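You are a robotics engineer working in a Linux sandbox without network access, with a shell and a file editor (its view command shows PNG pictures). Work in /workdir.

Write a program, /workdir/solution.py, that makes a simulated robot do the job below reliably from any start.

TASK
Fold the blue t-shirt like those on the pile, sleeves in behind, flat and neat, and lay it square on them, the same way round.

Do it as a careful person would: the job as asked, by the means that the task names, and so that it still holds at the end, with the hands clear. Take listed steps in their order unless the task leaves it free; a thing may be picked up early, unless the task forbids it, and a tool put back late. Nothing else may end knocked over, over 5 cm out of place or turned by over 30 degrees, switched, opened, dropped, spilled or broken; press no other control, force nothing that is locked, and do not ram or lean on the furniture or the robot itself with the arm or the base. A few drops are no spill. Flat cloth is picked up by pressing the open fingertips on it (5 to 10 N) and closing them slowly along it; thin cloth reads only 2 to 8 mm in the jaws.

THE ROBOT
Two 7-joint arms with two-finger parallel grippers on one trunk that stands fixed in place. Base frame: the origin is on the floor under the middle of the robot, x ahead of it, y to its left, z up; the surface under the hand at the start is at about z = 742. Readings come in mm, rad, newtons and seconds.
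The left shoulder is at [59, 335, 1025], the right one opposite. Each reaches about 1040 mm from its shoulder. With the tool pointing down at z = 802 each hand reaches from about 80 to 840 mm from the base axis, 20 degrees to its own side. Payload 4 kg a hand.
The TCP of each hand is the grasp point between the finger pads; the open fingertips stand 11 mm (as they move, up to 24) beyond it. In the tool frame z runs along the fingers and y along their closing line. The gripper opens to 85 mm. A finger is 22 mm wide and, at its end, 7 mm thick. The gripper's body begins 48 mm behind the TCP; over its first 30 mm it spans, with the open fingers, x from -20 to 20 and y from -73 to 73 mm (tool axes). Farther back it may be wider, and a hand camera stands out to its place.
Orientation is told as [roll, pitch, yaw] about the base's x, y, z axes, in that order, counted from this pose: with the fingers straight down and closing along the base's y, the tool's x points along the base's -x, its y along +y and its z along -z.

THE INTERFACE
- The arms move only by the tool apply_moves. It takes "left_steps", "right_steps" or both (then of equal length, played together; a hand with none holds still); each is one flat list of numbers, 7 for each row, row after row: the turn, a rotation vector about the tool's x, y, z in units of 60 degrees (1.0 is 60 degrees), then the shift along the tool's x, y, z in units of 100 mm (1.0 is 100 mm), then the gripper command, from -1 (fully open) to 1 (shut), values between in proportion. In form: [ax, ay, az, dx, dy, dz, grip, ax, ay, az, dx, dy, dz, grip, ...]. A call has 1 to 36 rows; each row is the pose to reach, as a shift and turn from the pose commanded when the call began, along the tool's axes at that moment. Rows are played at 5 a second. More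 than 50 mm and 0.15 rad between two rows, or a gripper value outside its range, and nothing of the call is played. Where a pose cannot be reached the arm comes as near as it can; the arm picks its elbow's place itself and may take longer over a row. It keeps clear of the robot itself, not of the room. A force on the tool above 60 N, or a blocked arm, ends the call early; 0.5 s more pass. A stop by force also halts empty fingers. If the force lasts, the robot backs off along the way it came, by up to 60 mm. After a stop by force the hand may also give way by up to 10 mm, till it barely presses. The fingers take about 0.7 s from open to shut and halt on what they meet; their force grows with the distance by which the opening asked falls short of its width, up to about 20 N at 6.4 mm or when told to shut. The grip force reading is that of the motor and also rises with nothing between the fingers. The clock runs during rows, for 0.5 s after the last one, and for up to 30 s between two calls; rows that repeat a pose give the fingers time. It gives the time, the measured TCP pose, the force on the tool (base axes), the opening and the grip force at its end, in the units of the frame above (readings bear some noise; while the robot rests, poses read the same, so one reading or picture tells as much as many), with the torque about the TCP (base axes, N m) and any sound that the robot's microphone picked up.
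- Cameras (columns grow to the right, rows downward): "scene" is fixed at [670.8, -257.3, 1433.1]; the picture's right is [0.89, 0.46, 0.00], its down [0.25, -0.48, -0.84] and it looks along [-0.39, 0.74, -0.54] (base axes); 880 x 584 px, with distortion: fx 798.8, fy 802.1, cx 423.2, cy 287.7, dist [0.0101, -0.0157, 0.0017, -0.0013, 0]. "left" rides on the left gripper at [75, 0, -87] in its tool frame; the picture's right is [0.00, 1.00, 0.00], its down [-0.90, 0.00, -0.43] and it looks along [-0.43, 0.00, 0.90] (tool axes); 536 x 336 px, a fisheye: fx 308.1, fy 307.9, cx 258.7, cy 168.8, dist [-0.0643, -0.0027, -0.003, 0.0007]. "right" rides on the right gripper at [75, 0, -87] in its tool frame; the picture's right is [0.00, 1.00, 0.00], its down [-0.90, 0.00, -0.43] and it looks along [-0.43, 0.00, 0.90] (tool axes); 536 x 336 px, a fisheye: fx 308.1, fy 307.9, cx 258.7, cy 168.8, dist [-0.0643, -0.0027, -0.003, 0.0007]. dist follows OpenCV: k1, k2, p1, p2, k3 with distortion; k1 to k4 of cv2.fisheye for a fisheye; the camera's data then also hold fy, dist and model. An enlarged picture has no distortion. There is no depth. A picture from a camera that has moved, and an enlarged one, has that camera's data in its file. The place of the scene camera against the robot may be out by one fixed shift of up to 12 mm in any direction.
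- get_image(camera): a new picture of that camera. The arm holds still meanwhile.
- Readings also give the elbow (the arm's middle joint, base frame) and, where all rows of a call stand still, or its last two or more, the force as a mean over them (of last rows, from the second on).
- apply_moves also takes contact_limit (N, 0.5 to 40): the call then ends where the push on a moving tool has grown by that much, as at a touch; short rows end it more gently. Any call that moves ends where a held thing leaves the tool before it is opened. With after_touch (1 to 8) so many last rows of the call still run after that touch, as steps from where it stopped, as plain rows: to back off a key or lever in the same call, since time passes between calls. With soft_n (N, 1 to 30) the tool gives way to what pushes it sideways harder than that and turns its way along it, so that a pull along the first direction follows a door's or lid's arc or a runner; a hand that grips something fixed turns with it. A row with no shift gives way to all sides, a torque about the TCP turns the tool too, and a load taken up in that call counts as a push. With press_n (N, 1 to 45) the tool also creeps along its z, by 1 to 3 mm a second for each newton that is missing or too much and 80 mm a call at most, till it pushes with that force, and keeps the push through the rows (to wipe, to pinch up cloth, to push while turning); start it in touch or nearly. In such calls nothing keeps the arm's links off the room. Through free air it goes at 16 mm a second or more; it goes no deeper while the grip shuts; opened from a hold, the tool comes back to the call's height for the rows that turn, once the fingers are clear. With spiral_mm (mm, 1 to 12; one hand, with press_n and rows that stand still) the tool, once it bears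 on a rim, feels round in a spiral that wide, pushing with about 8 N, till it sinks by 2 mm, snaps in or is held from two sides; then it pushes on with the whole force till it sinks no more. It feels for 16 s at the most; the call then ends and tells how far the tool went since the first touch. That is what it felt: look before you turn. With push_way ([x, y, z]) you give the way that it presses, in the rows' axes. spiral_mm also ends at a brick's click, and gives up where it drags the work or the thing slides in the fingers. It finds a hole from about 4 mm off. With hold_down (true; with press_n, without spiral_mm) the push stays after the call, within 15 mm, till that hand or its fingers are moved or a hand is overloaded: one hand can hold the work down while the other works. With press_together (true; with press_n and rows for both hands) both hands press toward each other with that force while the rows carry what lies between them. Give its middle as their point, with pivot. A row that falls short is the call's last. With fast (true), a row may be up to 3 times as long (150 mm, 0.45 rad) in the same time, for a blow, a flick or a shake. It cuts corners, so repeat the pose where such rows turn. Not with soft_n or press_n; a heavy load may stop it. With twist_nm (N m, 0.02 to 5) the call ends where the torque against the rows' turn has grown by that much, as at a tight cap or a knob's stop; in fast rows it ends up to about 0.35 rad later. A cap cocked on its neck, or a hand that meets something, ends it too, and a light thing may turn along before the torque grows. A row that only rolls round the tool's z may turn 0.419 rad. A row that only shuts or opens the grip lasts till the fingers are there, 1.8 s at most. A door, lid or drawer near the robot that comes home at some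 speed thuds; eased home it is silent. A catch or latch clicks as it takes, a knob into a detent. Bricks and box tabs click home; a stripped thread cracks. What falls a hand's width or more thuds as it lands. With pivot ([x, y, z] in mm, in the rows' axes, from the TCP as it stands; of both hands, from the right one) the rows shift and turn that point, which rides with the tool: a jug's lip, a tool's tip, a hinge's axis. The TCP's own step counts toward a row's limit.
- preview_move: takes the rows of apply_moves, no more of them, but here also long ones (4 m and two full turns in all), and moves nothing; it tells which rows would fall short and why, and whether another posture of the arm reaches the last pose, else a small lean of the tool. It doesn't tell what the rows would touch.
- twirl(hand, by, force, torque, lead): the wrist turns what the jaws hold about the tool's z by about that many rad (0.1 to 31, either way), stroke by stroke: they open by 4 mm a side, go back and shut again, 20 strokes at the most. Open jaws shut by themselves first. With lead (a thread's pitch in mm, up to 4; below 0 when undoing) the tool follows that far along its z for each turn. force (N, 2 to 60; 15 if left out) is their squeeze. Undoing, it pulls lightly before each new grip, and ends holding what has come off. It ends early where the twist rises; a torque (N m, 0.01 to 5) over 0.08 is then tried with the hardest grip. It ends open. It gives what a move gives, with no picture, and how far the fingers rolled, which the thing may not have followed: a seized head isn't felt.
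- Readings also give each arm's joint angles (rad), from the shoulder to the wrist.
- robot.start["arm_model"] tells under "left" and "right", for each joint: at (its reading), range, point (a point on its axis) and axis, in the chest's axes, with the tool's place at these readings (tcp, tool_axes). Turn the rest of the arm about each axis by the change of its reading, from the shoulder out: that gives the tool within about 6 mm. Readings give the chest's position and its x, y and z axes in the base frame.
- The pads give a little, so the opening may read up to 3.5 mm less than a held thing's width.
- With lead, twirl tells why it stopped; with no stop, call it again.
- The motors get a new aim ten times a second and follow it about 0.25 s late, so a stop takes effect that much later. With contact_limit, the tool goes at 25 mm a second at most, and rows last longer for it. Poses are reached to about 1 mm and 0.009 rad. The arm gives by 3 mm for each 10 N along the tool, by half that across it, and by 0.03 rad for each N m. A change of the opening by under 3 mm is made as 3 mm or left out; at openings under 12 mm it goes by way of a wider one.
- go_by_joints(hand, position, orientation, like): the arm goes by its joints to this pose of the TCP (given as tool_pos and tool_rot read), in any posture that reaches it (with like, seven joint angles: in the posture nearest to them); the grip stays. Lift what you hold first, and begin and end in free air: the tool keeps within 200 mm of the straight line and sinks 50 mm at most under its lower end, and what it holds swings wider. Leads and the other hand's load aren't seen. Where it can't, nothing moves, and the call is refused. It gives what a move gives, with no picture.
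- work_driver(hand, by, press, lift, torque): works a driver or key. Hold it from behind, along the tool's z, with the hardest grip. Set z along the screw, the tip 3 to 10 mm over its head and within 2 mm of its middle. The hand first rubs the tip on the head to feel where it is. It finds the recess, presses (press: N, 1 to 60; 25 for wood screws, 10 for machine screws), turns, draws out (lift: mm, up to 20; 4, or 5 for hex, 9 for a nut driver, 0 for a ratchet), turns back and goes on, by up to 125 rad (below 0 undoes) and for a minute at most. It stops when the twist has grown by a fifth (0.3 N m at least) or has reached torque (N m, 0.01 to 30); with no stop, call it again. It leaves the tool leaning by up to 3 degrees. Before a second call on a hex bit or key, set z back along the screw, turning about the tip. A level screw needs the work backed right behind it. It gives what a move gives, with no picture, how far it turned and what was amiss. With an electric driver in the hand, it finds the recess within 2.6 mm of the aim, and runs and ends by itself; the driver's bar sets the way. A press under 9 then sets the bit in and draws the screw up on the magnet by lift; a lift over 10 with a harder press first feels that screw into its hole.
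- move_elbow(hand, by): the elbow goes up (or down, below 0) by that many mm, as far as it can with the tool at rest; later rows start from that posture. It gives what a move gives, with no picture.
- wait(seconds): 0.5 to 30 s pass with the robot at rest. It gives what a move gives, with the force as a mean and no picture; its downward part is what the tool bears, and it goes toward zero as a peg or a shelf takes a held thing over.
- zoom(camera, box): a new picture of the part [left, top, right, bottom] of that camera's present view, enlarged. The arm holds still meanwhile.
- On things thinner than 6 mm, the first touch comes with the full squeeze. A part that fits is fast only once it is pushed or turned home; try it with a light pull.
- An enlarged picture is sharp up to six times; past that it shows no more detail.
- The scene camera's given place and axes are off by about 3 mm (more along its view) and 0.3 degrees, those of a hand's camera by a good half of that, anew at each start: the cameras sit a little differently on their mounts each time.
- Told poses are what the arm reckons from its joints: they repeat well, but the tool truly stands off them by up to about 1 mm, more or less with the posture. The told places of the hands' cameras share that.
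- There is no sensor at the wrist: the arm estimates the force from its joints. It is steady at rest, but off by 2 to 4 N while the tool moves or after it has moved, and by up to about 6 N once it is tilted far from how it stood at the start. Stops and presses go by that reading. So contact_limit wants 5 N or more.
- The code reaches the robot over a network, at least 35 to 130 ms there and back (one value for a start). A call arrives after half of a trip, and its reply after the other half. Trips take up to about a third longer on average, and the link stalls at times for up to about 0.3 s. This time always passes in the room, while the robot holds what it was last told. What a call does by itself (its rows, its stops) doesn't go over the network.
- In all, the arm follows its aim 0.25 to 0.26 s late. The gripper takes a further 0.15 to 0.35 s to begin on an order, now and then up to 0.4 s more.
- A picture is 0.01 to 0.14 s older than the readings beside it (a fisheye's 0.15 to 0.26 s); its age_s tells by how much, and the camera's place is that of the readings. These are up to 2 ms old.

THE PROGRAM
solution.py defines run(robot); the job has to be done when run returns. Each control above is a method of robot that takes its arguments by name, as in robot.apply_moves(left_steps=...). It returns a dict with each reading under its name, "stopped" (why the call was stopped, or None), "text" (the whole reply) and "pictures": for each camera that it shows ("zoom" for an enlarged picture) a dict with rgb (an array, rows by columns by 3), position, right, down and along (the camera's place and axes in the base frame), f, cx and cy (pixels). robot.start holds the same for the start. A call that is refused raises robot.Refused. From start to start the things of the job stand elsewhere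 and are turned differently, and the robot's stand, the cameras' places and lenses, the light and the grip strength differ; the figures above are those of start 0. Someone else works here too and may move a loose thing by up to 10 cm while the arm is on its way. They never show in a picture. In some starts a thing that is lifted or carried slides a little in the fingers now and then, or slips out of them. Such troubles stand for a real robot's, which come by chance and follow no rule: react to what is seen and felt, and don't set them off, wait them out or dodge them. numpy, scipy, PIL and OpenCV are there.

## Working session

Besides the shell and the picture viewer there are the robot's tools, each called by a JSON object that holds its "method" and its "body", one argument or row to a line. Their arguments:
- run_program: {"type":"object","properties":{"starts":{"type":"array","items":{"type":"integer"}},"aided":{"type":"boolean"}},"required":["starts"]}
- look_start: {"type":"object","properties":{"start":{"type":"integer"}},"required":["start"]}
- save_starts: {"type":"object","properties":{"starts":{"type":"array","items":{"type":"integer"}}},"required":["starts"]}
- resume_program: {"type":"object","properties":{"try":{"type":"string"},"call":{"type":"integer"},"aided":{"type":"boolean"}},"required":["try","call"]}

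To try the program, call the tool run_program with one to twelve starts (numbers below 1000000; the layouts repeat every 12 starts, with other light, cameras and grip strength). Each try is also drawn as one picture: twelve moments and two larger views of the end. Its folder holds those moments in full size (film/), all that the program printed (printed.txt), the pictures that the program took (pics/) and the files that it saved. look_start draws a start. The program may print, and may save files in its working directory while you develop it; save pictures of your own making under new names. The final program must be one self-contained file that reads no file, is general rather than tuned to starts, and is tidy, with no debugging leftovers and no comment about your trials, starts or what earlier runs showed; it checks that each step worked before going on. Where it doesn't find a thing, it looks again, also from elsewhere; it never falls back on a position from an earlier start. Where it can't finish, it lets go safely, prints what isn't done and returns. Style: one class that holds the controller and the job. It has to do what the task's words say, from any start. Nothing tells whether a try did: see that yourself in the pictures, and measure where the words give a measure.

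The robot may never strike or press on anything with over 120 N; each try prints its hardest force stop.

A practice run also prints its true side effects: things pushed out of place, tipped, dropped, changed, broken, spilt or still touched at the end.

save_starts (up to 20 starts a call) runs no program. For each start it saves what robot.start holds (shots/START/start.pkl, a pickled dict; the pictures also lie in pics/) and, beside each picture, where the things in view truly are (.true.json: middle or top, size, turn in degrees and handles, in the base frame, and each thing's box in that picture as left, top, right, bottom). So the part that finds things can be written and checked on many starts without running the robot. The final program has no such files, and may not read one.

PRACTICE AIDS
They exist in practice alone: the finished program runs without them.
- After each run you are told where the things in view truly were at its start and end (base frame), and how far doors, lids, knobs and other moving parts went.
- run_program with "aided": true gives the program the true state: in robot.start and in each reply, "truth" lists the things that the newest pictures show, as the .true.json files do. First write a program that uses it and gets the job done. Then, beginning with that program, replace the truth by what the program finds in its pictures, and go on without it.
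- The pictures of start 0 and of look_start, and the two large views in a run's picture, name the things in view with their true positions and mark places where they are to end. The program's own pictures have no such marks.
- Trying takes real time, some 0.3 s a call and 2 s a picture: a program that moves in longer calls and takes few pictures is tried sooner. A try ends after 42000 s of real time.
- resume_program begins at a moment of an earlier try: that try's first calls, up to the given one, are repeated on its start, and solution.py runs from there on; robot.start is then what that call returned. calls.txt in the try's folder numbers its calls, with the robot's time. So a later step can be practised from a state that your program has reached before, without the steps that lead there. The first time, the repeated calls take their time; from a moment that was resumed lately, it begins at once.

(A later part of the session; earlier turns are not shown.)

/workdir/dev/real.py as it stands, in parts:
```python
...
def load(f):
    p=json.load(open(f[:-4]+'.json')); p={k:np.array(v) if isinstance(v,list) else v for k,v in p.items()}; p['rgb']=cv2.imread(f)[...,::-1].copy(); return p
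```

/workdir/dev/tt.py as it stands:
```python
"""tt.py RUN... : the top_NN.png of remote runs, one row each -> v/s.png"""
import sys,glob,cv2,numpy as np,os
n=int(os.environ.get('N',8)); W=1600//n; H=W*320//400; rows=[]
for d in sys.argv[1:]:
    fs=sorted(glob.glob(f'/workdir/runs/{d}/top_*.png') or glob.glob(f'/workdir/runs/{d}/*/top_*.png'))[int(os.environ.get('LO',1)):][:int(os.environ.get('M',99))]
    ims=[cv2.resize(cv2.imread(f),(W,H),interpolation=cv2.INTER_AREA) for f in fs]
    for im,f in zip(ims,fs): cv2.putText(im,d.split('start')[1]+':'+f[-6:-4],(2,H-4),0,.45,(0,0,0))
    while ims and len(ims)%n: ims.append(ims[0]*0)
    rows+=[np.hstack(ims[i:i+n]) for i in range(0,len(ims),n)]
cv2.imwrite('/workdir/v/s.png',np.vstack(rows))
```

View /workdir/v/a.png

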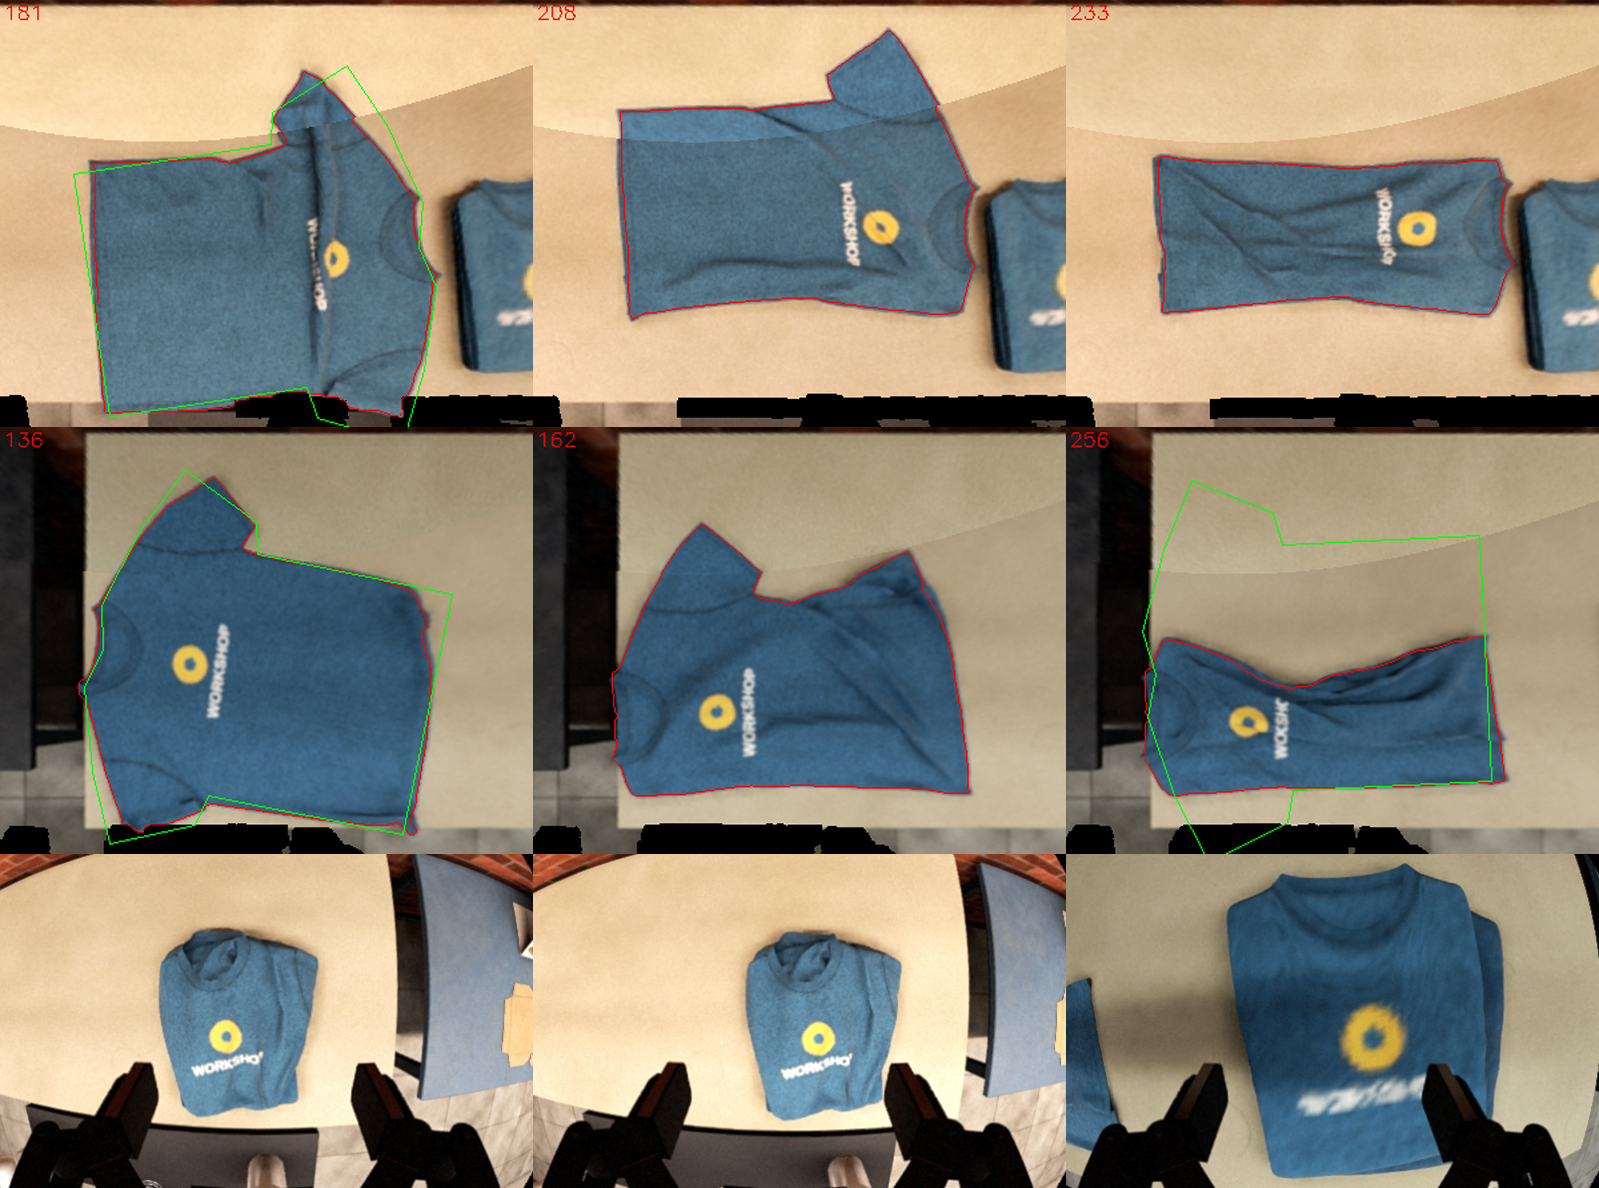

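```bash
cd /workdir
cp dev/core.py dev/core_v2.py; cat dev/sim.py
```

```text
"""local stand-in for the robot: python3 dev/sim.py START... [k=v]"""
import sys, os, pickle, json, time, runpy, numpy as np, cv2
sys.path.insert(0, '/workdir/dev')
from scipy.spatial.transform import Rotation as Rot
from kin import Arm
from cloth import Cloth, HALF
from cam import project
cv2.setNumThreads(1)
D = np.diag([-1., 1, -1]); HS = ("left", "right"); TZ = 742.
LAY = [(-300,225,530,30,-83,573,462),(-1160,180,437,-744,-100,438,-415),(-650,180,428,-248,-84,411,185),(-250,225,549,146,-110,512,587),(-850,270,626,-512,-110,495,-110),(-250,230,579,155,-91,557,566),(-700,330,556,-334,-88,585,144),(-860,180,518,-572,-72,421,-10),(-650,180,462,-347,-84,454,178),(-1160,280,553,-707,-90,598,-402),(-700,330,631,-270,-91,620,142),(-250,235,564,156,-83,528,592)]
PILE = np.array([(-136,-175),(136,-175),(136,153),(88,161),(72,175),(0,163),(-72,175),(-88,161),(-136,153)], float)
def ext(w): return 11 + np.sqrt(57.15 ** 2 - (w / 2 - 5) ** 2) - 43.4
def segd(a, b, c, d):
    t = np.linspace(0, 1, 9)[:, None]; return np.linalg.norm((a + t * (b - a))[:, None] - (c + t * (d - c))[None], axis=2).min()
def paint(u, v):
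    r = np.hypot(u, v); return np.where(((r < 36) & (r > 11))[..., None], [225, 195, 70], np.where(((abs(u) < 88) & (abs(v + 58) < 11) & (np.sin(u / 3.2) > -.5))[..., None], [200, 200, 210], [50, 95, 138]))
class Sim:
    class Refused(Exception): pass
    def __init__(s, n, slip=0., move=0., pics=1, limit=400., dense=0, flat=0, **kw):
        s.limit = limit; s.rec = 1; s.track = []; s.grasps = []; s.dense = dense
        s.n = n; s.rng = rng = np.random.default_rng(n); s.slip, s.move, s.save = slip, move, pics
        s.d = d = pickle.load(open(f'/workdir/shots/{n % 12}/start.pkl', 'rb')); y0, x0, px, py, yaw, hx, hy = LAY[n % 12]
        s.lo, s.hi = np.array([x0, y0]), np.array([x0 + 750, y0 + 1500]); s.pile = np.array([px, py, np.radians(yaw + 90)]); s.pile0 = s.pile.copy()
        s.c = c = Cloth(**{"KB": float(rng.choice([2000, 4000, 7000])), "KD": 8., **kw}); c.set(TLO=[*s.lo, 0.], THI=[*s.hi, 0.])
        s.arm = {h: Arm(d["arm_model"][h], np.array(d["chest position"])) for h in HS}
        s.q = {h: np.array(d[h + "_joint angles"]) for h in HS}; s.cmd = {h: s.arm[h].fk(s.q[h])[:2] for h in HS}
        s.p = {h: s.cmd[h][0].copy() for h in HS}; s.R = {h: s.cmd[h][1] for h in HS}; s.w = {h: 85. for h in HS}; s.wc = dict(s.w); s.F = {h: np.zeros(3) for h in HS}; s.Fc = {h: 0. for h in HS}
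        s.att = {h: None for h in HS}; s.err = {h: np.zeros(3) for h in HS}; s.t = s.awake = 0.; s.still = 0; s.k = 0; s.warned = {}; s.maxF = 0; s.film = []
        s.camerr = {h: (rng.normal(0, 1.2, 3), Rot.from_rotvec(rng.normal(0, .002, 3)).as_matrix()) for h in HS}
        s.heap(hx, hy)
        if flat: a = rng.choice([-1, 1]) * np.pi / 2 + rng.normal(0, .1); c.X[:, :2] = Rot.from_rotvec([0, 0, a]).apply(np.c_[c.uv[:, 1] - 320, -c.uv[:, 0], c.uv[:, 0] * 0])[:, :2] + [x0 + 370, max(0, py + 560)]; c.X[:, 2] = 2
        s.sync_pile(); s.start = s.read(); s.start["arm_model"] = d["arm_model"]; s.start["pictures"] = {}
        s.fing = {85: cv2.imread('/workdir/runs/006_start7/pics/049_right.png'), 45: cv2.imread('/workdir/runs/006_start19/pics/035_right.png')}
        for k, im in s.fing.items():
            m = (im.astype(int).sum(2) < 95) & (np.arange(336)[:, None] > 195) & (abs(np.arange(536) - 263) < (np.arange(336)[:, None] - 195) * 1.2 + 135) & (abs(np.arange(536) - 263) > (95 if k == 85 else 40))
            s.fing[k] = cv2.morphologyEx(cv2.morphologyEx(m.astype(np.uint8), cv2.MORPH_OPEN, np.ones((5, 5))), cv2.MORPH_CLOSE, np.ones((15, 15))) > 0
    def heap(s, hx, hy):
        c, rng = s.c, s.rng; f = f'/workdir/sim/heap{s.n % 40}.npy'
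        if not os.path.exists(f):
            r = np.random.default_rng(s.n % 40); c.set(TLO=[-3e3, -3e3, 0], THI=[3e3, 3e3, 0]); c.X[:, :2] = c.uv * [r.choice([-1, 1]), 1]; c.X[:, 2] = 2
            for rep in range(2):
                i = [int(r.integers(len(c.uv)))]
                for to, T in (([0, 0, 800], 2.5), ([*r.normal(0, 40, 2), 130], 1.3)):
                    a = c.X[i, :3].copy()
                    for j in range(int(T * 50)): c.advance(i, a + (to - a) * (j + 1) / int(T * 50))
                for j in range(50): c.advance()
            np.save(f, c.X[:, :3]); c.set(TLO=[*s.lo, 0.], THI=[*s.hi, 0.])
        X = np.load(f); X[:, :2] -= (X.min(0) + X.max(0))[:2] / 2; c.X[:, :3] = Rot.from_rotvec([0, 0, rng.uniform(0, 6.3)]).apply(X) + [hx, max(hy, s.pile[1] + 350), 0]; c.V[:] = 0
    def sync_pile(s, old=None):
        a = s.pile[2]; s.c.set(BC=[*(s.pile if old is None else old)[:2], 0.], BU=[np.cos(a), np.sin(a), 0], BV=[-np.sin(a), np.cos(a), 0], BL=178., BWD=140., BD=[0., 0, 0] if old is None else [*(s.pile - old)[:2] / 32, 0])
    def local(s, P):
        a = s.pile[2]; return (np.asarray(P)[..., :2] - s.pile[:2]) @ np.array([[np.cos(a), -np.sin(a)], [np.sin(a), np.cos(a)]])
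    def warn(s, k, *a):
        if s.t - s.warned.get(k, -9) > 5: print(f"!! {s.t:.1f} {k}", *a)
        s.warned[k] = s.t
    def tick(s, goal):
        c = s.c; X = c.X[:, :3] + [0, 0, TZ]; idx, tgt, own = [], [], []; old = s.pile.copy(); near = False
        for h in HS:
            p, R = goal[h]; p = p + s.err[h]; w0 = s.w[h]; w = s.w[h] = w0 + np.clip(s.wc[h] - w0, -2.4, 2.4); s.Fc[h] = 0
            for sg in (-1, 1):
                tip = p + ext(w) * R[:, 2] + sg * (w / 2 + 3) * R[:, 1]; low = tip[2] - 11 * abs(R[2, 0]); l = s.local(tip); pen = np.array([182, 143]) + 5 - abs(l); floor = TZ
                if low < TZ + 40 and pen.min() > 0:
                    if pen.min() < 12 and low < TZ + 33:
                        k = np.argmin(pen); n = np.zeros(2); n[k] = -np.sign(l[k]); m = (l[0] * n[1] - l[1] * n[0]); f = pen[k] / (1 + m * m / 130 ** 2); a = s.pile[2]
                        s.pile = s.pile + [*(np.array([[np.cos(a), -np.sin(a)], [np.sin(a), np.cos(a)]]) @ n * f), m * f / 130 ** 2]
                    else: floor = TZ + 40
                elif pen.min() > 0: floor = TZ + 40
                if low < floor + 30 and (tip[:2] > s.lo).all() and (tip[:2] < s.hi).all():
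                    floor += min(6, .5 * (np.abs(X[:, :2] - tip[:2]).max(1) < 11).sum()) * (s.att[h] is None); s.Fc[h] = max(s.Fc[h], (floor - low) / .3)
            s.maxF = max(s.maxF, s.Fc[h]); p = p + [0, 0, s.Fc[h] * .3]; s.p[h], s.R[h] = p, R; tip = p + ext(w) * R[:, 2]
            if w < w0 and s.att[h] is None and w0 > 8 and s.wc[h] < 8:
                L = (X - tip) @ R; m = (abs(L[:, 0]) < 14) & (abs(L[:, 1]) < w0 / 2 + 4) & (L[:, 2] < 12) & (L[:, 2] > -40)
                if s.Fc[h] < .5: m &= L[:, 2] < -5
                i = np.flatnonzero(m)[:60]
                if len(i): s.att[h] = (i, L[i], w0, c.uv[i].mean(0)); s.note(h, i)
                else: s.att[h] = (i, L[i], w0, None)
            if s.att[h] is not None and len(s.att[h][0]) and tip[2] > 900 and s.rng.random() < s.slip / 50:
                print(f"!! {s.t:.1f} slip", h); s.att[h] = (np.zeros(0, int), np.zeros((0, 3)), 0, None); s.lost = h
            if s.att[h] is not None and w > w0 and w > 9: s.att[h] = None; s.calm = 20; s.still = 0
            if s.att[h] is not None and len(s.att[h][0]):
                i, L, wa, _ = s.att[h]; f = min(1, max(w, 5) / wa); M = L.copy(); M[:, 1] *= f; M[:, 2] = np.minimum(L[:, 2], -2) - (1 - f) * np.maximum(0, abs(L[:, 1]).max() - abs(L[:, 1]))
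                idx += list(i); T = tip + M @ R.T - [0, 0, TZ]; T[:, 2] = np.maximum(T[:, 2], 2); tgt += list(T); own += [h] * len(i)
        if (old != s.pile).any(): near = (abs(s.local(X)) < [195, 155]).all(1).any()
        s.sync_pile(old); tgt = np.array(tgt).reshape(-1, 3)
        if near or len(idx) and abs(tgt - c.X[idx, :3]).max() > .02: s.still = 0
        if s.still < 25:
            s.calm = getattr(s, 'calm', 0) - 1; c.set(DRAG=120. if s.calm > 0 else .8)
            f = c.advance(idx, tgt); s.awake += .02; s.still = s.still + 1 if np.percentile(abs(c.V[:, :3]), 99) < 25 else 0
            for h in HS: s.F[h] = .7 * s.F[h] + .3 * 1.5 * f[np.array(own) == h].sum(0) if h in own else np.zeros(3)
            if c.X[:, 2].min() < -730: s.warn("floor")
        s.t += .02; s.n_t = getattr(s, 'n_t', 0) + 1
        if s.rec and s.n_t % 10 == 0: s.track.append((s.t, c.X[:, :3].astype(np.float16), [s.p[h] + ext(s.w[h]) * s.R[h][:, 2] - [0, 0, TZ] for h in HS], [s.w[h] for h in HS], s.pile.copy()))
        if s.t > s.limit: raise TimeoutError
    def note(s, h, i):
        U = s.c.uv[i]; out = []
        while len(U):
            m = np.linalg.norm(U - U[0], axis=1) < 60; u = U[m].mean(0); U = U[~m]; d = np.linalg.norm(s.c.uv[s.c.key[:4]] - u, axis=1)
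            out.append(["h-", "h+", "s+", "s-"][np.argmin(d)] if d.min() < 45 else "%d,%d" % tuple(u))
        s.grasps.append(h[0] + ":" + "&".join(out)); print(f"{s.t:.0f} grasp", s.grasps[-1])
    def frames(s, h, q):
        p, R, P, A = s.arm[h].fk(q); w = p - 310 * R[:, 2]; sh = np.array([60, 330 * (1 if h == "left" else -1), 1025.]); el = P[3] + A[3] * ((w - P[3]) @ A[3])
        return [(sh, el, 50), (el, w, 45), (w, p - 130 * R[:, 2], 45), (p + R @ [0, -40, -70], p + R @ [0, 40, -70], 30), (p + R @ [0, 0, -100], p + R @ [80, 0, -95], 25), (p - 50 * R[:, 2], p + 10 * R[:, 2], 22)]
    def check(s):
        A, B = (s.frames(h, s.q[h]) for h in HS); d = min((segd(*a[:2], *b[:2]) - a[2] - b[2], i, j) for i, a in enumerate(A) for j, b in enumerate(B))
        if d[0] < 25: s.warn("arms close", np.round(d), [np.round(s.p[h]) for h in HS])
        for h, C in zip(HS, (A, B)):
            if min(min(a[2], b[2]) - r for a, b, r in C[1:5]) < TZ + 3: s.warn("arm low", h, np.round(s.p[h]))
            if s.p[h][0] > s.hi[0] - 10: s.warn("wall", h)
    def read(s, stopped=None):
        r = {"stopped": stopped, "time": round(s.t, 2), "text": "", "chest position": s.d["chest position"], "chest axes": s.d["chest axes"]}
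        for h in HS:
            held = s.att[h] is not None and len(s.att[h][0]); n = 1 + (held and np.ptp(s.c.uv[s.att[h][0]], axis=0).max() > 70)
            r.update({h + "_tool_pos": list(s.p[h]), h + "_tool_rot": list(Rot.from_matrix(s.R[h] @ D).as_euler("xyz")), h + "_width": round(max(s.w[h], 2.6 * n if held else 0), 1), h + "_finger_force": 20. * (s.w[h] < 3),
                      h + "_wrist_force": list(s.F[h] + [0, 0, s.Fc[h]] + s.rng.normal(0, .8, 3)), h + "_joint angles": list(s.q[h])})
        return r
    def follow(s, h, p, R):
        g = s.q[h].copy(); g[2] *= .9; q, n = s.arm[h].ik(p, R, g, margin=0.0)
        if n > .01: s.warn("unreach", h, np.round(p), round(n, 3), np.round(q, 2))
        elif abs(q - s.q[h]).max() > .8: s.warn("jump", h, np.round(p), np.round(s.q[h], 2), np.round(q, 2))
        return q, n
    def apply_moves(s, left_steps=None, right_steps=None, fast=False, contact_limit=None):
        rows = {h: np.array(r).reshape(-1, 7) for h, r in zip(HS, (left_steps, right_steps)) if r is not None}; n = len(next(iter(rows.values()))); base = dict(s.cmd); stop = None; extra = {}; s.lost = None
        for h, r in rows.items():
            assert len(r) == n <= 36 and abs(r[:, 6]).max() <= 1
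            assert np.linalg.norm(np.diff(np.vstack([[0, 0, 0], r[:, 3:6]]), axis=0), axis=1).max() <= (1.5 if fast else .5)
            Q = Rot.from_rotvec(np.vstack([[0, 0, 0], r[:, :3]]) * np.pi / 3); assert (Q[:-1].inv() * Q[1:]).magnitude().max() <= (.45 if fast else .15)
            s.err[h] = s.err[h] * 0
        F0 = dict(s.Fc)
        for k in range(n):
            prev = dict(s.cmd); T = .2; wc = {}
            for h, r in rows.items():
                p, R = base[h]; p, R = p + R @ r[k, 3:6] * 100, R @ Rot.from_rotvec(r[k, :3] * np.pi / 3).as_matrix(); q, e = s.follow(h, p, R)
                if e > .02: extra[h + " hand out of reach, approached as far as the arm can"] = "row"; p, R = s.arm[h].fk(q)[:2]
                T = max(T, abs(q - s.q[h]).max() / .9); s.q[h] = q; s.cmd[h] = (p, R); wc[h] = (1 - r[k, 6]) * 42.5; d = np.linalg.norm(p - prev[h][0])
                if contact_limit: T = max(T, d / 25)
                if d < 1.2 and abs(wc[h] - s.wc[h]) > 1: T = max(T, 1.2)
                s.wc[h] = wc[h]
            m = int(round(T / .02)); rv = {h: Rot.from_matrix(prev[h][1].T @ s.cmd[h][1]).as_rotvec() for h in HS}
            RR = {h: prev[h][1] @ Rot.from_rotvec(np.outer(np.arange(1, m + 1) / m, rv[h])).as_matrix() for h in HS}
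            for j in range(m):
                g = {h: (prev[h][0] + (s.cmd[h][0] - prev[h][0]) * (j + 1) / m, RR[h][j]) for h in HS}; s.smooth(g)
                if max(s.Fc.values()) > 60 or contact_limit and max(s.Fc[h] - F0[h] for h in rows) > contact_limit: stop = "force" if max(s.Fc.values()) > 60 else "contact"
                if s.lost: stop = "held thing left the tool"
                if stop: s.cmd = dict(s.flt) if stop != "held thing left the tool" else g; break
            if k % 2 == 0 or k == n - 1: s.check()
            if stop or extra: break
        for j in range(30): s.smooth(s.cmd)
        if stop == "force": s.warn("FORCE STOP", [np.round(s.p[h]) for h in HS])
        s.snap(); return {**s.read(stop), **extra}
    def smooth(s, g):
        if not hasattr(s, "flt"): s.flt = dict(g)
        s.flt = {h: (s.flt[h][0] + .2 * (g[h][0] - s.flt[h][0]), g[h][1]) for h in HS}; s.tick(s.flt)
    def go_by_joints(s, hand, position, orientation, like=None):
        p, R = np.array(position), Rot.from_euler("xyz", orientation).as_matrix() @ D; q, n = s.arm[hand].ik(p, R, like)
        if n > .01: print("!! refused jump", hand, position); raise s.Refused("unreachable")
        s.t += 2 + abs(q - s.q[hand]).max() * 2; s.q[hand] = q; s.cmd[hand] = (p, R); s.flt = dict(s.cmd); s.smooth(s.cmd); s.check(); return s.read()
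    def wait(s, seconds):
        for j in range(int(seconds * 50)): s.smooth(s.cmd)
        return s.read()
    def geometry(s):
        c = s.c; X = c.X[:, :3] + [0, 0, TZ]; T = c.tri; n = np.cross(X[T[:, 1]] - X[T[:, 0]], X[T[:, 2]] - X[T[:, 0]]); vn = np.zeros_like(X)
        for k in range(3): np.add.at(vn, T[:, k], n)
        vn /= np.linalg.norm(vn, axis=1)[:, None] + 1e-9; A = np.zeros((len(T), 3, 4)); A[..., 0] = (.4 + .65 * abs(vn @ [-.3, .3, .9]))[T]; A[..., 1:3] = (c.uv - [0, 450])[T]
        a = s.pile[2]; P = s.pile[:2] + PILE[:, ::-1] @ np.array([[np.cos(a), np.sin(a)], [-np.sin(a), np.cos(a)]]); tr, at = [], []
        for i in range(len(P)):
            for f0, f1 in ((0, .25), (.25, .5), (.5, .75), (.75, 1)):
                u, v = (P[i] + f * (P[i - 1] - P[i]) for f in (f0, f1)); m = s.pile[:2]; um, vm = (u + m) / 2, (v + m) / 2
                for t in ((u, v, um), (v, vm, um), (um, vm, m)): tr.append([[*x, 781] for x in t]); at.append([[.97, s.local(x)[1], s.local(x)[0] + 15, 1] for x in t])
                tr += [[[*u, 781], [*v, 781], [*u, 744]], [[*v, 744], [*v, 781], [*u, 744]]]; at += [[[.35, 0, 0, 0]] * 3] * 2
        return X[T], n, A, np.array(tr), np.array(at, float)
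    def shade(s, o): return o[..., :1] * np.where(o[..., 3:] > .5, paint(o[..., 1], o[..., 2]), [50, 95, 138])
    def get_image(s, camera):
        h = camera; R = s.R[h]; pic = {k: v for k, v in s.d["pictures"]["left"].items() if k != "rgb"}
        dn, al = np.array([-.9019, 0, -.432]), np.array([-.432, 0, .9019]); pic.update(position=s.p[h] + R @ [75, 0, -87], right=R[:, 1], down=R @ dn, along=R @ al)
        e, E = s.camerr[h]; true = dict(pic, position=pic["position"] + R @ e, **{k: R @ E @ R.T @ pic[k] for k in ("right", "down", "along")})
        if not hasattr(s, "rays"):
            u, v = np.meshgrid((np.arange(536) - pic["cx"]) / pic["f"], (np.arange(336) - pic["cy"]) / pic["fy"]); r = np.hypot(u, v) + 1e-9; t = r.copy(); k = pic["dist"]
            for _ in range(12): t = r / (1 + t ** 2 * (k[0] + t ** 2 * (k[1] + t ** 2 * (k[2] + t ** 2 * k[3]))))
            s.rays = np.stack([u / r * np.sin(t), v / r * np.sin(t), np.cos(t)], -1).astype(np.float32)
        d = s.rays @ np.array([true["right"], true["down"], true["along"]], np.float32); C = true["position"]; t = (TZ - C[2]) / np.minimum(d[..., 2], -1e-4); x, y = C[0] + t * d[..., 0], C[1] + t * d[..., 1]
        im = np.full((336, 536, 3), 120, np.float32); inx = x > s.lo[0]; im[inx & (y > s.lo[1]) & (y < s.hi[1])] = (200, 180, 150); im[inx & (y < s.lo[1] - 50)] = (95, 115, 150); im[inx & (y > s.hi[1] + 50)] = (50, 48, 48); im[x > s.hi[0]] = (110, 50, 35)
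        W, n, A, tr, at = s.geometry(); A[..., 3] = (np.einsum("ij,ij->i", n, C - W[:, 0]) > 0)[:, None]; W = np.r_[W, tr]; A = np.r_[A, at]
        uv = project(true, W); ok = (uv > -5000).all((1, 2)); o, z = s.c.draw(np.concatenate([uv, np.linalg.norm(W - C, axis=2)[..., None]], 2)[ok], A[ok]); m = z < 1e8; im[m] = s.shade(o[m])
        for k, (a, b, r) in enumerate(s.frames(HS[h == "left"], s.q[HS[h == "left"]])):
            for P in a + np.linspace(0, 1, 14)[:, None] * (b - a):
                u = project(true, P)
                if u[0] > -5000: cv2.circle(im, (int(u[0]), int(u[1])), int(300 * r / np.linalg.norm(P - C)), (190, 180, 180) if k < 3 else (12, 10, 10), -1)
        im[s.fing[85 if s.w[h] > 65 else 45]] = (10, 7, 7); im = cv2.GaussianBlur(im, (0, 0), .8) + s.rng.standard_normal(im.shape, np.float32) * 3
        pic["rgb"] = np.clip(im, 0, 255).astype(np.uint8); s.k += 1
        if s.save > 1: cv2.imwrite(f"{s.k:03d}_{h}.png", pic["rgb"][..., ::-1])
        if s.move and s.k == 2 and s.rng.random() < s.move:
            dxy = s.rng.normal(0, 40, 2)
            if s.rng.random() < .5: s.c.X[:, :2] += [dxy[0], abs(dxy[1])]
            else: s.pile[:2] += [dxy[0], -abs(dxy[1])]; s.pile0 = s.pile.copy()
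        s.snap(True); return {**s.read(), "pictures": {h: pic}}
    def snap(s, force=False):
        if not s.save or not (force or s.dense) or s.film and s.film[-1][0] > s.awake - (.5 if force else 2.5): return
        W, n, A, tr, at = s.geometry(); A[..., 3] = (n[:, 2] > 0)[:, None]; back = A[..., 3] < .5; W = np.r_[W, tr]; A[..., 0] *= np.where(back, 1.25, 1); A = np.r_[A, at]; yc = s.lo[1] + 750 + np.clip(-(s.lo[1] + 750), -150, 150)
        f = lambda W: np.stack([180 - (W[..., 1] - yc) / 4, 200 - (W[..., 0] - s.lo[0]) / 4 - (W[..., 2] - TZ) / 16, -W[..., 2]], -1)
        o, z = s.c.draw(f(W), A); im = np.where((z < 1e8)[..., None], s.shade(o), [200, 180, 150])[:212, :360].clip(0, 255).astype(np.uint8)[..., ::-1].copy()
        cv2.rectangle(im, *(tuple(f(np.array([*p, TZ]))[:2].astype(int).tolist()) for p in (s.lo, s.hi)), (0, 0, 0))
        for h, col in zip(HS, ((0, 0, 255), (0, 160, 0))): cv2.circle(im, tuple(f(s.p[h])[:2].astype(int).tolist()), 4, col, -1 if s.w[h] < 9 else 1)
        cv2.putText(im, f"{s.t:.0f}", (2, 26), 0, .5, (0, 0, 0)); s.film.append((s.awake, im))
    def verdict(s):
        c = s.c; L = s.local(c.X[:, :2]); lo, hi = L.min(0), L.max(0); neck = L[c.key[4]]; T = c.tri; X = c.X[:, :3]; chest = np.linalg.norm(c.uv[T].mean(1) - [0, 450], axis=1) < 110
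        up = np.cross(X[T[:, 1]] - X[T[:, 0]], X[T[:, 2]] - X[T[:, 0]])[chest, 2]; dp = s.pile - s.pile0; e = np.r_[-186 - lo[0], hi[0] - 186, -143 - lo[1], hi[1] - 143]
        ok = e.max() < 15 and e.min() > -25 and (up > 0).mean() > .95 and abs(neck[1]) < 25 and neck[0] > 130 and np.hypot(*dp[:2]) < 50
        return f"RESULT {s.n} {'OK' if ok else 'bad'} t={s.t:.0f} awake={s.awake:.0f} over(near,far,right,left)={np.round(e).astype(int).tolist()} neck={np.round(neck).astype(int).tolist()} up={(up > 0).mean():.2f} top={X[:, 2].max():.0f} pile={np.hypot(*dp[:2]):.0f}/{np.degrees(dp[2]):.0f} maxF={s.maxF:.0f} KB={c.get('KB')[0]:.0f}"
if __name__ == "__main__":
    import traceback
    kw = dict((a.split("=")[0], a.split("=")[1]) for a in sys.argv[1:] if "=" in a); prog = kw.pop("prog", "/workdir/solution.py"); kw = {k: float(v) for k, v in kw.items()}; out = sys.stdout
    for n in [int(a) for a in sys.argv[1:] if "=" not in a]:
        d = f"/workdir/sim/{n}"; os.system(f"rm -rf {d}; mkdir -p {d}"); os.chdir(d); sys.stdout = open("out.txt", "w", buffering=1); t = time.time(); s = Sim(n, **kw)
        try: runpy.run_path(prog)["run"](s)
        except (TimeoutError, SystemExit): pass
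        except Exception: print("!! " + traceback.format_exc())
        s.snap(True); v = s.verdict(); print(v); sys.stdout = out; print(v, f"wall={time.time() - t:.0f}", "warn:", sorted(s.warned), "EXC" if "Traceback" in open("out.txt").read() else "", " ".join(s.grasps) if os.environ.get("G") else "", flush=True)
        pickle.dump((s.track, s.c.tri, s.c.uv, s.lo, s.hi), open('track.pkl', 'wb')); ims = [f[1] for f in s.film]; np.save('film.npy', ims)
        for k in range(0, len(ims), 30):
            part = ims[k:k + 30]; part += [part[0] * 0] * (-len(part) % 5); cv2.imwrite(f"film{k // 30}.png", np.vstack([np.hstack(part[i:i + 5]) for i in range(0, len(part), 5)]))
```

```bash
cd /workdir; cat dev/cloth.py; cat dev/tv.py dev/strip.py; python3 -c "
import pickle;s=pickle.load(open('shots/0/start.pkl','rb'))
for h in ('left','right'):
  m=s['arm_model'][h]; print([j['range'] for j in (m['joints'] if isinstance(m,dict) and 'joints' in m else m)])"
```

```text
import numpy as np, cv2
from scipy.spatial import Delaunay
from jit import Jit
SRC = '''
def broad():
    for i in range(N):
        q = X[i] * 0.04 + 200.0
        k = (int(q.x) * 7919 + int(q.y) * 613 + int(q.z) * 37) & 16383
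        CELL[i] = k
        HEAD[k] = -1
    for i in range(N):
        k = CELL[i]
        NEXT[i] = HEAD[k]
        HEAD[k] = i
    NP = 0
    for t in range(NT):
        a = T[t * 3]; b = T[t * 3 + 1]; c = T[t * 3 + 2]
        xa = X[a]; xb = X[b]; xc = X[c]; m = (xa + xb + xc) * 0.33333; vm = (V[a] + V[b] + V[c]) * 0.33333; um = (U[a] + U[b] + U[c]) * 0.33333
        n = cross(xb - xa, xc - xa); n = n / sqrt(dot(n, n) + 1e-6)
        lo = (min(min(xa, xb), xc) - H - 4.0) * 0.04 + 200.0; hi = (max(max(xa, xb), xc) + H + 4.0) * 0.04 + 201.0
        START[t] = NP
        if dot(hi - lo, hi - lo) < 80.0:
          for ix in range(int(lo.x), int(hi.x)):
            for iy in range(int(lo.y), int(hi.y)):
                for iz in range(int(lo.z), int(hi.z)):
                    k = (ix * 7919 + iy * 613 + iz * 37) & 16383
                    i = HEAD[k]
                    while i >= 0:
                        d = U[i] - um
                        if dot(d, d) > EXCL:
                            d = X[i] - m; dv = V[i] - vm; mar = H + 0.7 + sqrt(dot(dv, dv)) * TB
                            if dot(d, d) < (RT[t] + mar * 0.7) * (RT[t] + mar * 0.7) and abs(dot(d, n)) < mar and NP < 60000:
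                                PAIR[NP] = i; NP += 1
                        i = NEXT[i]
    START[NT] = NP
    for i in range(N):
        HEAD[CELL[i]] = -1
def collide():
    for t in range(NT):
        if START[t + 1] > START[t]:
            a = T[t * 3]; b = T[t * 3 + 1]; c = T[t * 3 + 2]
            xa = X[a]; e1 = X[b] - xa; e2 = X[c] - xa; n = cross(e1, e2); r = 1.0 / (dot(n, n) + 1.0)
            g1 = cross(e2, n) * r; g2 = cross(n, e1) * r
            for k in range(START[t], START[t + 1]):
                i = PAIR[k]; d = X[i] - xa
                wb = max(dot(d, g1), 0.0); wc = max(dot(d, g2), 0.0); r = 1.0 / max(wb + wc, 1.0); wb = wb * r; wc = wc * r
                d = d - e1 * wb - e2 * wc; l = dot(d, d)
                if l < H * H:
                    wa = 1.0 - wb - wc; l = sqrt(l) + 1e-4; d = d / l; pen = min((H - l) * KC, 0.25)
                    dv = X[i] - P[i] - (X[a] - P[a]) * wa - (X[b] - P[b]) * wb - (X[c] - P[c]) * wc
                    vn = dot(dv, d); dv = dv - d * vn; pen = max(pen - vn * 0.3, 0.0)
                    d = (d * pen - dv * min(0.7, MUC * pen / (sqrt(dot(dv, dv)) + 1e-6))) / (1.0 + wa * wa + wb * wb + wc * wc)
                    X[i] += d; X[a] -= d * wa; X[b] -= d * wb; X[c] -= d * wc
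def step():
    for it in range(NS):
        if (it & 3) == 0:
            for i in range(N):
                F[i] = G - V[i] * DRAG
            for k in range(NB):
                a = B[k * 4]; b = B[k * 4 + 1]; c = B[k * 4 + 2]; i = B[k * 4 + 3]; q = BW[k]
                wa = q.x; wb = q.y; wc = q.z; r = q.w; xa = X[a]; vm = V[a]
                d = ((X[b] - xa) * wb + (X[c] - xa) * wc + (X[i] - xa) * r) * KB + ((V[b] - vm) * wb + (V[c] - vm) * wc + (V[i] - vm) * r) * KD
                F[a] -= d * wa; F[b] -= d * wb; F[c] -= d * wc; F[i] -= d * r
        if (it & 15) == 0:
            broad()
        for i in range(N):
            q = X[i]; P[i] = q; X[i] = q + (V[i] + F[i] * DT) * DT
        for k in range(NE):
            a = E[k * 2]; b = E[k * 2 + 1]; xa = X[a]; xb = X[b]; d = xb - xa
            r = 0.5 - 0.5 * EL[k] / sqrt(dot(d, d) + 1e-6)
            d = d * max(r * KS, r * KCOMP)
            X[a] = xa + d; X[b] = xb - d
        collide()
        for k in range(NA):
            i = AI[k]; q = AP[k] + AV[k] * (it + 1); d = q - X[i]; AF[k] += d; X[i] = q
        for i in range(N):
            q = X[i]; pen = H * 0.4 - q.z
            if pen > 0.0 and pen < 40.0 and q.x > TLO.x and q.y > TLO.y and q.x < THI.x and q.y < THI.y:
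                n = EZ; l = pen
                if q.x - TLO.x < l:
                    l = q.x - TLO.x; n = EX * -1.0
                if q.y - TLO.y < l:
                    l = q.y - TLO.y; n = EY * -1.0
                if THI.y - q.y < l:
                    l = THI.y - q.y; n = EY
                if THI.x - q.x < l:
                    l = THI.x - q.x; n = EX
                l = min(l, 0.6); dv = q - P[i]; dv = dv - n * dot(dv, n)
                q = q + n * l - dv * min(1.0, MUT * l / (sqrt(dot(dv, dv)) + 1e-7))
            pen += BH
            if pen > 0.0:
                d = q - BC; wa = dot(d, BU); wb = dot(d, BV); wc = BL - abs(wa); r = BWD - abs(wb)
                if wc > 0.0 and r > 0.0:
                    n = EZ
                    if wc < pen:
                        pen = wc; n = BU * (wa / abs(wa))
                    if r < pen:
                        pen = r; n = BV * (wb / abs(wb))
                    pen = min(pen, 0.5); dv = q - P[i] - BD; dv = dv - n * dot(dv, n)
                    q = q + n * pen - dv * min(1.0, MUC * pen / (sqrt(dot(dv, dv)) + 1e-7))
            if q.z < -740.0:
                q = P[i]
            X[i] = q; V[i] = (q - P[i]) * IDT
        BC += BD
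def raster():
    for t in range(RN):
        xa = RP[t * 3]; e1 = RP[t * 3 + 1] - xa; e2 = RP[t * 3 + 2] - xa
        r = e1.x * e2.y - e1.y * e2.x
        lo = max(xa + min(min(e1, e2), 0.0), 0.0); hi = min(xa + max(max(e1, e2), 0.0) + 1.0, SIZE)
        if abs(r) > 1e-6:
            for iy in range(int(lo.y), int(hi.y)):
                for ix in range(int(lo.x), int(hi.x)):
                    wa = ix - xa.x; l = iy - xa.y; wb = (wa * e2.y - l * e2.x) / r; wc = (e1.x * l - e1.y * wa) / r
                    if wb > -0.001 and wc > -0.001 and wb + wc < 1.001:
                        l = (xa + e1 * wb + e2 * wc).z; k = iy * 536 + ix
                        if l < ZB[k]:
                            ZB[k] = l; RO[k] = RA[t * 3] * (1.0 - wb - wc) + RA[t * 3 + 1] * wb + RA[t * 3 + 2] * wc
'''
HALF = [(0, 0), (230, 0), (230, 372), (290, 385), (357, 536), (230, 595), (85, 640), (45, 622), (0, 618)]
def mesh(sp=18.0):
    out = np.array(HALF + [(-x, y) for x, y in HALF[-2:0:-1]], float); pts = []
    for a, b in zip(out, np.roll(out, -1, 0)):
        n = max(1, round(np.linalg.norm(b - a) / sp)); pts += [a + (b - a) * i / n for i in range(n)]
    c = out.astype(np.float32); rng = np.random.default_rng(0); nb = len(pts)
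    for j in range(1, 50):
        for i in range(-25, 26):
            p = ((i + j % 2 / 2) * sp, j * sp * .866)
            if cv2.pointPolygonTest(c, p, True) > .55 * sp: pts.append(np.array(p) + rng.normal(0, .8, 2))
    U = np.array(pts)
    for it in range(3):
        T = Delaunay(U).simplices; T = T[[cv2.pointPolygonTest(c, tuple(U[t].mean(0)), True) > 1 for t in T]]
        if it < 2:
            S = np.zeros_like(U); n = np.zeros(len(U))
            for k in range(3): np.add.at(S, T[:, k], U[T].sum(1) - U[T[:, k]]); np.add.at(n, T[:, k], 2)
            U[nb:] = .6 * U[nb:] + .4 * (S / n[:, None])[nb:]
    return U, T[np.argsort(U[T].mean(1) @ [1, 40])]
class Cloth(Jit):
    def __init__(s, sp=18.0, KB=12000., KD=12., MUC=.8, MUT=.7, H=5., KCOMP=.03, DRAG=.6):
        super().__init__(1 << 24); U, T = mesh(sp); s.uv, s.tri = U, T; N = len(U); ed = {}
        for t in T:
            for k in range(3): ed.setdefault(tuple(sorted((t[k], t[(k + 1) % 3]))), []).append(t[(k + 2) % 3])
        def colour(L):
            groups = []
            for e in L:
                for g, used in groups:
                    if not used & set(e): g.append(e); used |= set(e); break
                else: groups.append(([e], set(e)))
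            return np.array([e for g, _ in groups for e in g])
        E = colour(list(ed)); B = colour([(*e, *o) for e, o in ed.items() if len(o) == 2])
        W = np.array([np.linalg.svd(np.c_[U[b], np.ones(4)].T)[2][-1] for b in B])
        for k in "XPVFU": s.array(k, "v", N)
        for k, kind, n in (("CELL", "i", N), ("NEXT", "i", N), ("HEAD", "i", 16384), ("T", "i", T.size), ("START", "i", len(T) + 1), ("PAIR", "i", 60001), ("RT", "f", len(T)), ("B", "i", B.size), ("BW", "v", len(B)), ("E", "i", E.size), ("EL", "f", len(E)),
                           ("AI", "i", 200), ("AP", "v", 200), ("AV", "v", 200), ("AF", "v", 200), ("RP", "v", 15000), ("RA", "v", 15000), ("RO", "v", 536 * 336), ("ZB", "f", 536 * 336)): s.array(k, kind, n)
        s.HEAD[:] = -1; s.U[:, :2] = U; s.T[:] = T.ravel(); s.B[:] = B.ravel(); s.BW[:] = W; s.E[:] = E.ravel(); s.EL[:] = np.linalg.norm(U[E[:, 0]] - U[E[:, 1]], axis=1)
        s.RT[:] = np.linalg.norm(U[T] - U[T].mean(1)[:, None], axis=2).max(1); s.dt = dt = 1 / 1600
        s.set(N=N, NT=len(T), NB=len(B), NE=len(E), NA=0, NS=32, RN=0, DT=dt, IDT=1 / dt, H=H, TB=16 * dt, EXCL=(.95 * sp) ** 2, KC=.15, KS=1., KCOMP=KCOMP, KB=KB, KD=KD, MUC=MUC, MUT=MUT, DRAG=DRAG, G=[0, 0, -9810.],
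              XY=[1., 1, 0], EZ=[0, 0, 1.], EX=[1., 0, 0], EY=[0, 1., 0], TLO=[0., -2000, 0], THI=[2000., 2000, 0], BH=40., BC=[5000., 0, 0], BU=[1., 0, 0], BV=[0, 1., 0], BL=188., BWD=145., BD=[0., 0, 0], SIZE=[536., 336, 0])
        s.compile(SRC)
        s.key = [int(np.argmin(np.linalg.norm(U - p, axis=1))) for p in ((-230, 0), (230, 0), (357, 536), (-357, 536), (0, 620))]
    def advance(s, idx=(), target=None):
        """20 ms; idx vertices go to target (z from the table)"""
        n = len(idx); s.set(NA=n)
        if n: s.AI[:n] = idx; s.AP[:n] = s.X[idx]; s.AV[:n, :3] = (target - s.X[idx, :3]) / 32; s.AF[:n] = 0
        s.step()
        return -s.AF[:n, :3] / 32 / s.dt ** 2 * .16e-3 / len(s.uv)
    def draw(s, tris, attrs):
        n = len(tris); s.RP[:3 * n, :3] = tris.reshape(-1, 3); s.RA[:3 * n] = attrs.reshape(-1, 4); s.set(RN=n); s.ZB[:] = 1e9; s.RO[:] = 0; s.raster()
        return s.RO.reshape(336, 536, 4), s.ZB.reshape(336, 536)
"""tv.py START T0 T1 N : top + side views of a local run -> v/a.png"""
import sys,pickle,numpy as np,cv2
tr,T,uv,lo,hi=pickle.load(open(f'/workdir/sim/{sys.argv[1]}/track.pkl','rb')); t0,t1,n=map(float,sys.argv[2:5]); ts=np.array([r[0] for r in tr]); cols=[]
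yc=np.mean(tr[np.argmin(abs(ts-t1))][1][:,1].astype(float))
for t in np.linspace(t0,t1,int(n)):
    t,X,H,W,pile=tr[np.argmin(abs(ts-t))]; X=X.astype(float); N=np.cross(X[T[:,1]]-X[T[:,0]],X[T[:,2]]-X[T[:,0]]); N/=np.linalg.norm(N,axis=1)[:,None]+1e-9; ims=[]
    for f,k,sg in ((lambda P:np.stack([150-(P[...,1]-yc)/3.6,290-P[...,0]/3.6],-1),2,1),(lambda P:np.stack([P[...,0]/3.6,215-P[...,2]/3.6],-1),1,-1)):
        im=np.full((270 if k==2 else 225,300,3),225,np.uint8); Q=f(X)
        cv2.rectangle(im,*(tuple(f(np.array([*p,0])).astype(int).tolist()) for p in (lo,hi)),(0,0,0))
        for i in np.argsort(sg*X[T,k].mean(1)):
            b=.45+.55*abs(N[i]@[-.3,-.4,.86]); cv2.fillConvexPoly(im,(Q[T[i]]*8).astype(np.int32),tuple(float(b*c) for c in ((200,110,50) if N[i,k]*sg>0 else (120,200,120))),8,3)
        for h,w,c in zip(H,W,((0,0,255),(0,120,0))): cv2.circle(im,tuple(f(h).astype(int).tolist()),4,c,-1 if w<9 else 1)
        ims.append(im)
    cv2.putText(ims[0],f"{t:.1f}",(2,14),0,.5,(0,0,0)); cols.append(np.vstack(ims))
cols+=[cols[0]*0]*(-len(cols)%6); cv2.imwrite('/workdir/v/a.png',np.vstack([np.hstack(cols[i:i+6]) for i in range(0,len(cols),6)]))
import sys,numpy as np,cv2
lo,n=int(sys.argv[1]),int(sys.argv[2]); rows=[]; W=min(300,1800//n); H=W*212//280
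for s in sys.argv[3:]:
    f=np.load(f'/workdir/sim/{s}/film.npy'); f=f[min(lo,len(f)-1):][:n]; ims=[]
    for i in f:
        im=cv2.resize(i[:,40:320],(W,H),interpolation=cv2.INTER_AREA); im[:16,:30]=i[13:29,:30]; ims.append(im)
    cv2.putText(ims[0],s,(3,H-5),0,.6,(0,0,255),2); ims+=[ims[0]*0]*(n-len(ims)); rows.append(np.hstack(ims))
cv2.imwrite('/workdir/v/a.png',np.vstack(rows))Traceback (most recent call last):
  File "<string>", line 4, in <module>
    m=s['arm_model'][h]; print([j['range'] for j in (m['joints'] if isinstance(m,dict) and 'joints' in m else m)])
                                ~^^^^^^^^^
TypeError: string indices must be integers, not 'str'
```

```bash
cd /workdir; cat dev/kin.py; python3 -c "
import pickle;s=pickle.load(open('shots/0/start.pkl','rb'))
for h in ('left','right'):
  m=s['arm_model'][h]; print(list(m)); print([j['range'] for k in m if isinstance(m[k],list) and isinstance(m[k][0],dict) for j in m[k]])"; grep -c . runs/010_start117/calls.txt; sed -n 60,75p runs/010_start117/calls.txt; cat runs/010_start117/log.txt | grep " mv" | sed -n 28,42p | cut -c1-160
```

```text
import numpy as np
from scipy.spatial.transform import Rotation as Rot
class Arm:
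    def __init__(s, model, chest):
        s.at = np.array(model["at"]); s.lo, s.hi = np.array(model["range"]).T
        s.point = np.array(model["point"]) + chest; s.axis = np.array(model["axis"])
        s.axis /= np.linalg.norm(s.axis, axis=1)[:, None]
        s.tcp = np.array(model["tcp"]) + chest; s.R = np.array(model["tool_axes"]).T
        s.K = np.array([np.cross(np.eye(3), a) for a in s.axis]); s.K2 = s.K @ s.K
    def fk(s, q):
        d = q - s.at
        E = np.eye(3) + np.sin(d)[:, None, None] * s.K + (1 - np.cos(d))[:, None, None] * s.K2
        R, t = np.eye(3), np.zeros(3); P = np.empty((7, 3)); A = np.empty((7, 3))
        for i in range(7):
            P[i] = R @ s.point[i] + t; A[i] = R @ s.axis[i]
            R = R @ E[i]; t = P[i] - R @ s.point[i]
        return R @ s.tcp + t, R @ s.R, P, A
    def ik(s, p, R, q, margin=0.03, iters=60):
        q = np.array(q, float)
        for _ in range(iters):
            p1, R1, P, A = s.fk(q)
            e = np.r_[(p - p1) / 300, Rot.from_matrix(R @ R1.T).as_rotvec()]
            n = np.linalg.norm(e)
            if n < 1e-3: break
            J = np.vstack([np.cross(A, p1 - P).T / 300, A.T])
            dq = J.T @ np.linalg.solve(J @ J.T + 1e-3 * np.eye(6), e * min(1, 0.5 / n))
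            q = np.clip(q + dq, s.lo + margin, s.hi - margin)
        return q, n
['at', 'range', 'point', 'axis', 'slides', 'tcp', 'tool_axes']
[]
['at', 'range', 'point', 'axis', 'slides', 'tcp', 'tool_axes']
[]
141
60 160.5 s apply_moves
61 161.6 s wait
62 161.7 s get_image
63 161.8 s get_image
64 165.5 s apply_moves
65 172.2 s apply_moves
66 176.5 s apply_moves
67 181.0 s apply_moves
68 184.3 s apply_moves
69 185.4 s wait
70 185.4 s get_image
71 188.0 s apply_moves
72 189.1 s wait
73 189.2 s get_image
74 189.3 s get_image
75 192.4 s apply_moves
[3158 t=124.5]   mv l[295, 272, 752, 38, 0, 0, 0] F-1,-1 w3.6 r[295, -257, 752, 126, 0, 0, 0] F1,3 w3.6  
[3218 t=128.9]   mv l[425, 197, 1290, 0, 14, 0, 85] F-1,-1 w84.9 r[520, -182, 1290, 0, 35, 0, 85] F-2,2 w85.2  
[3218 t=128.9]   mv l[425, 197, 1290, 0, 14, 0, 85] F-1,-1 w84.9 r[520, -182, 1290, 0, 35, 0, 85] F-2,2 w85.2  
[3264 t=139.6]   mv l[473, 321, 741, 82, 0, 0, 32] F0,9 w32.4 r[369, -268, 741, 82, 0, 0, 32] F-1,10 w32.7  
[3478 t=145.9]   mv l[473, 321, 751, 82, 0, 0, 0] F-0,-2 w3.6 r[369, -268, 751, 82, 0, 0, 0] F-1,1 w2.1  
[3595 t=150.3]   mv l[892, 307, 1282, 92, 0, 0, 0] F-5,2 w3.6 r[892, -292, 1282, 92, 0, 0, 0] F-1,-0 w2.1  
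[3629 t=151.9]   mv l[892, 312, 1282, 92, 0, 0, 0] F-5,1 w3.6 r[892, -297, 1282, 92, 0, 0, 0] F-1,0 w2.1  
[3741 t=156.1]   mv l[355, 312, 752, 92, 0, 0, 0] F-1,-0 w3.3 r[355, -297, 752, 92, 0, 0, 0] F-1,3 w2.1  
[3808 t=160.5]   mv l[425, 197, 1290, 0, 14, 0, 85] F0,-0 w85.2 r[520, -182, 1290, 0, 35, 0, 85] F-2,-0 w85.2  
[3843 t=165.5]   mv l[634, 318, 741, -89, 0, 0, 32] F0,7 w31.5 r[643, -262, 741, 90, 0, 0, 32] F-0,7 w32.4  
[4056 t=172.2]   mv l[634, 318, 751, -89, 0, 0, 0] F-1,-2 w2.4 r[643, -262, 751, 90, 0, 0, 0] F-2,1 w2.1  
[4180 t=176.5]   mv l[626, 320, 756, -89, 0, 0, 0] F-0,-1 w2.4 r[635, -265, 756, 90, 0, 0, 0] F-1,4 w2.4  
[4251 t=181.0]   mv l[425, 197, 1290, 0, 14, 0, 85] F-0,-1 w85.2 r[520, -182, 1290, 0, 35, 0, 85] F-1,-0 w85.2  
[4260 t=184.3]   mv r[552, -504, 1303, 0, 27, 0, 85] F-2,2 w85.2 ('CUT', None, ['row 5 (row 5: joint 1 at its end (1 is at the shoulder); short by 52.0 mm and 0
[4271 t=188.0]   mv l[425, 190, 1290, 0, 14, 0, 85] F-1,0 w85.2 r[520, -190, 1290, 0, 35, 0, 85] F-1,3 w85.2  
```

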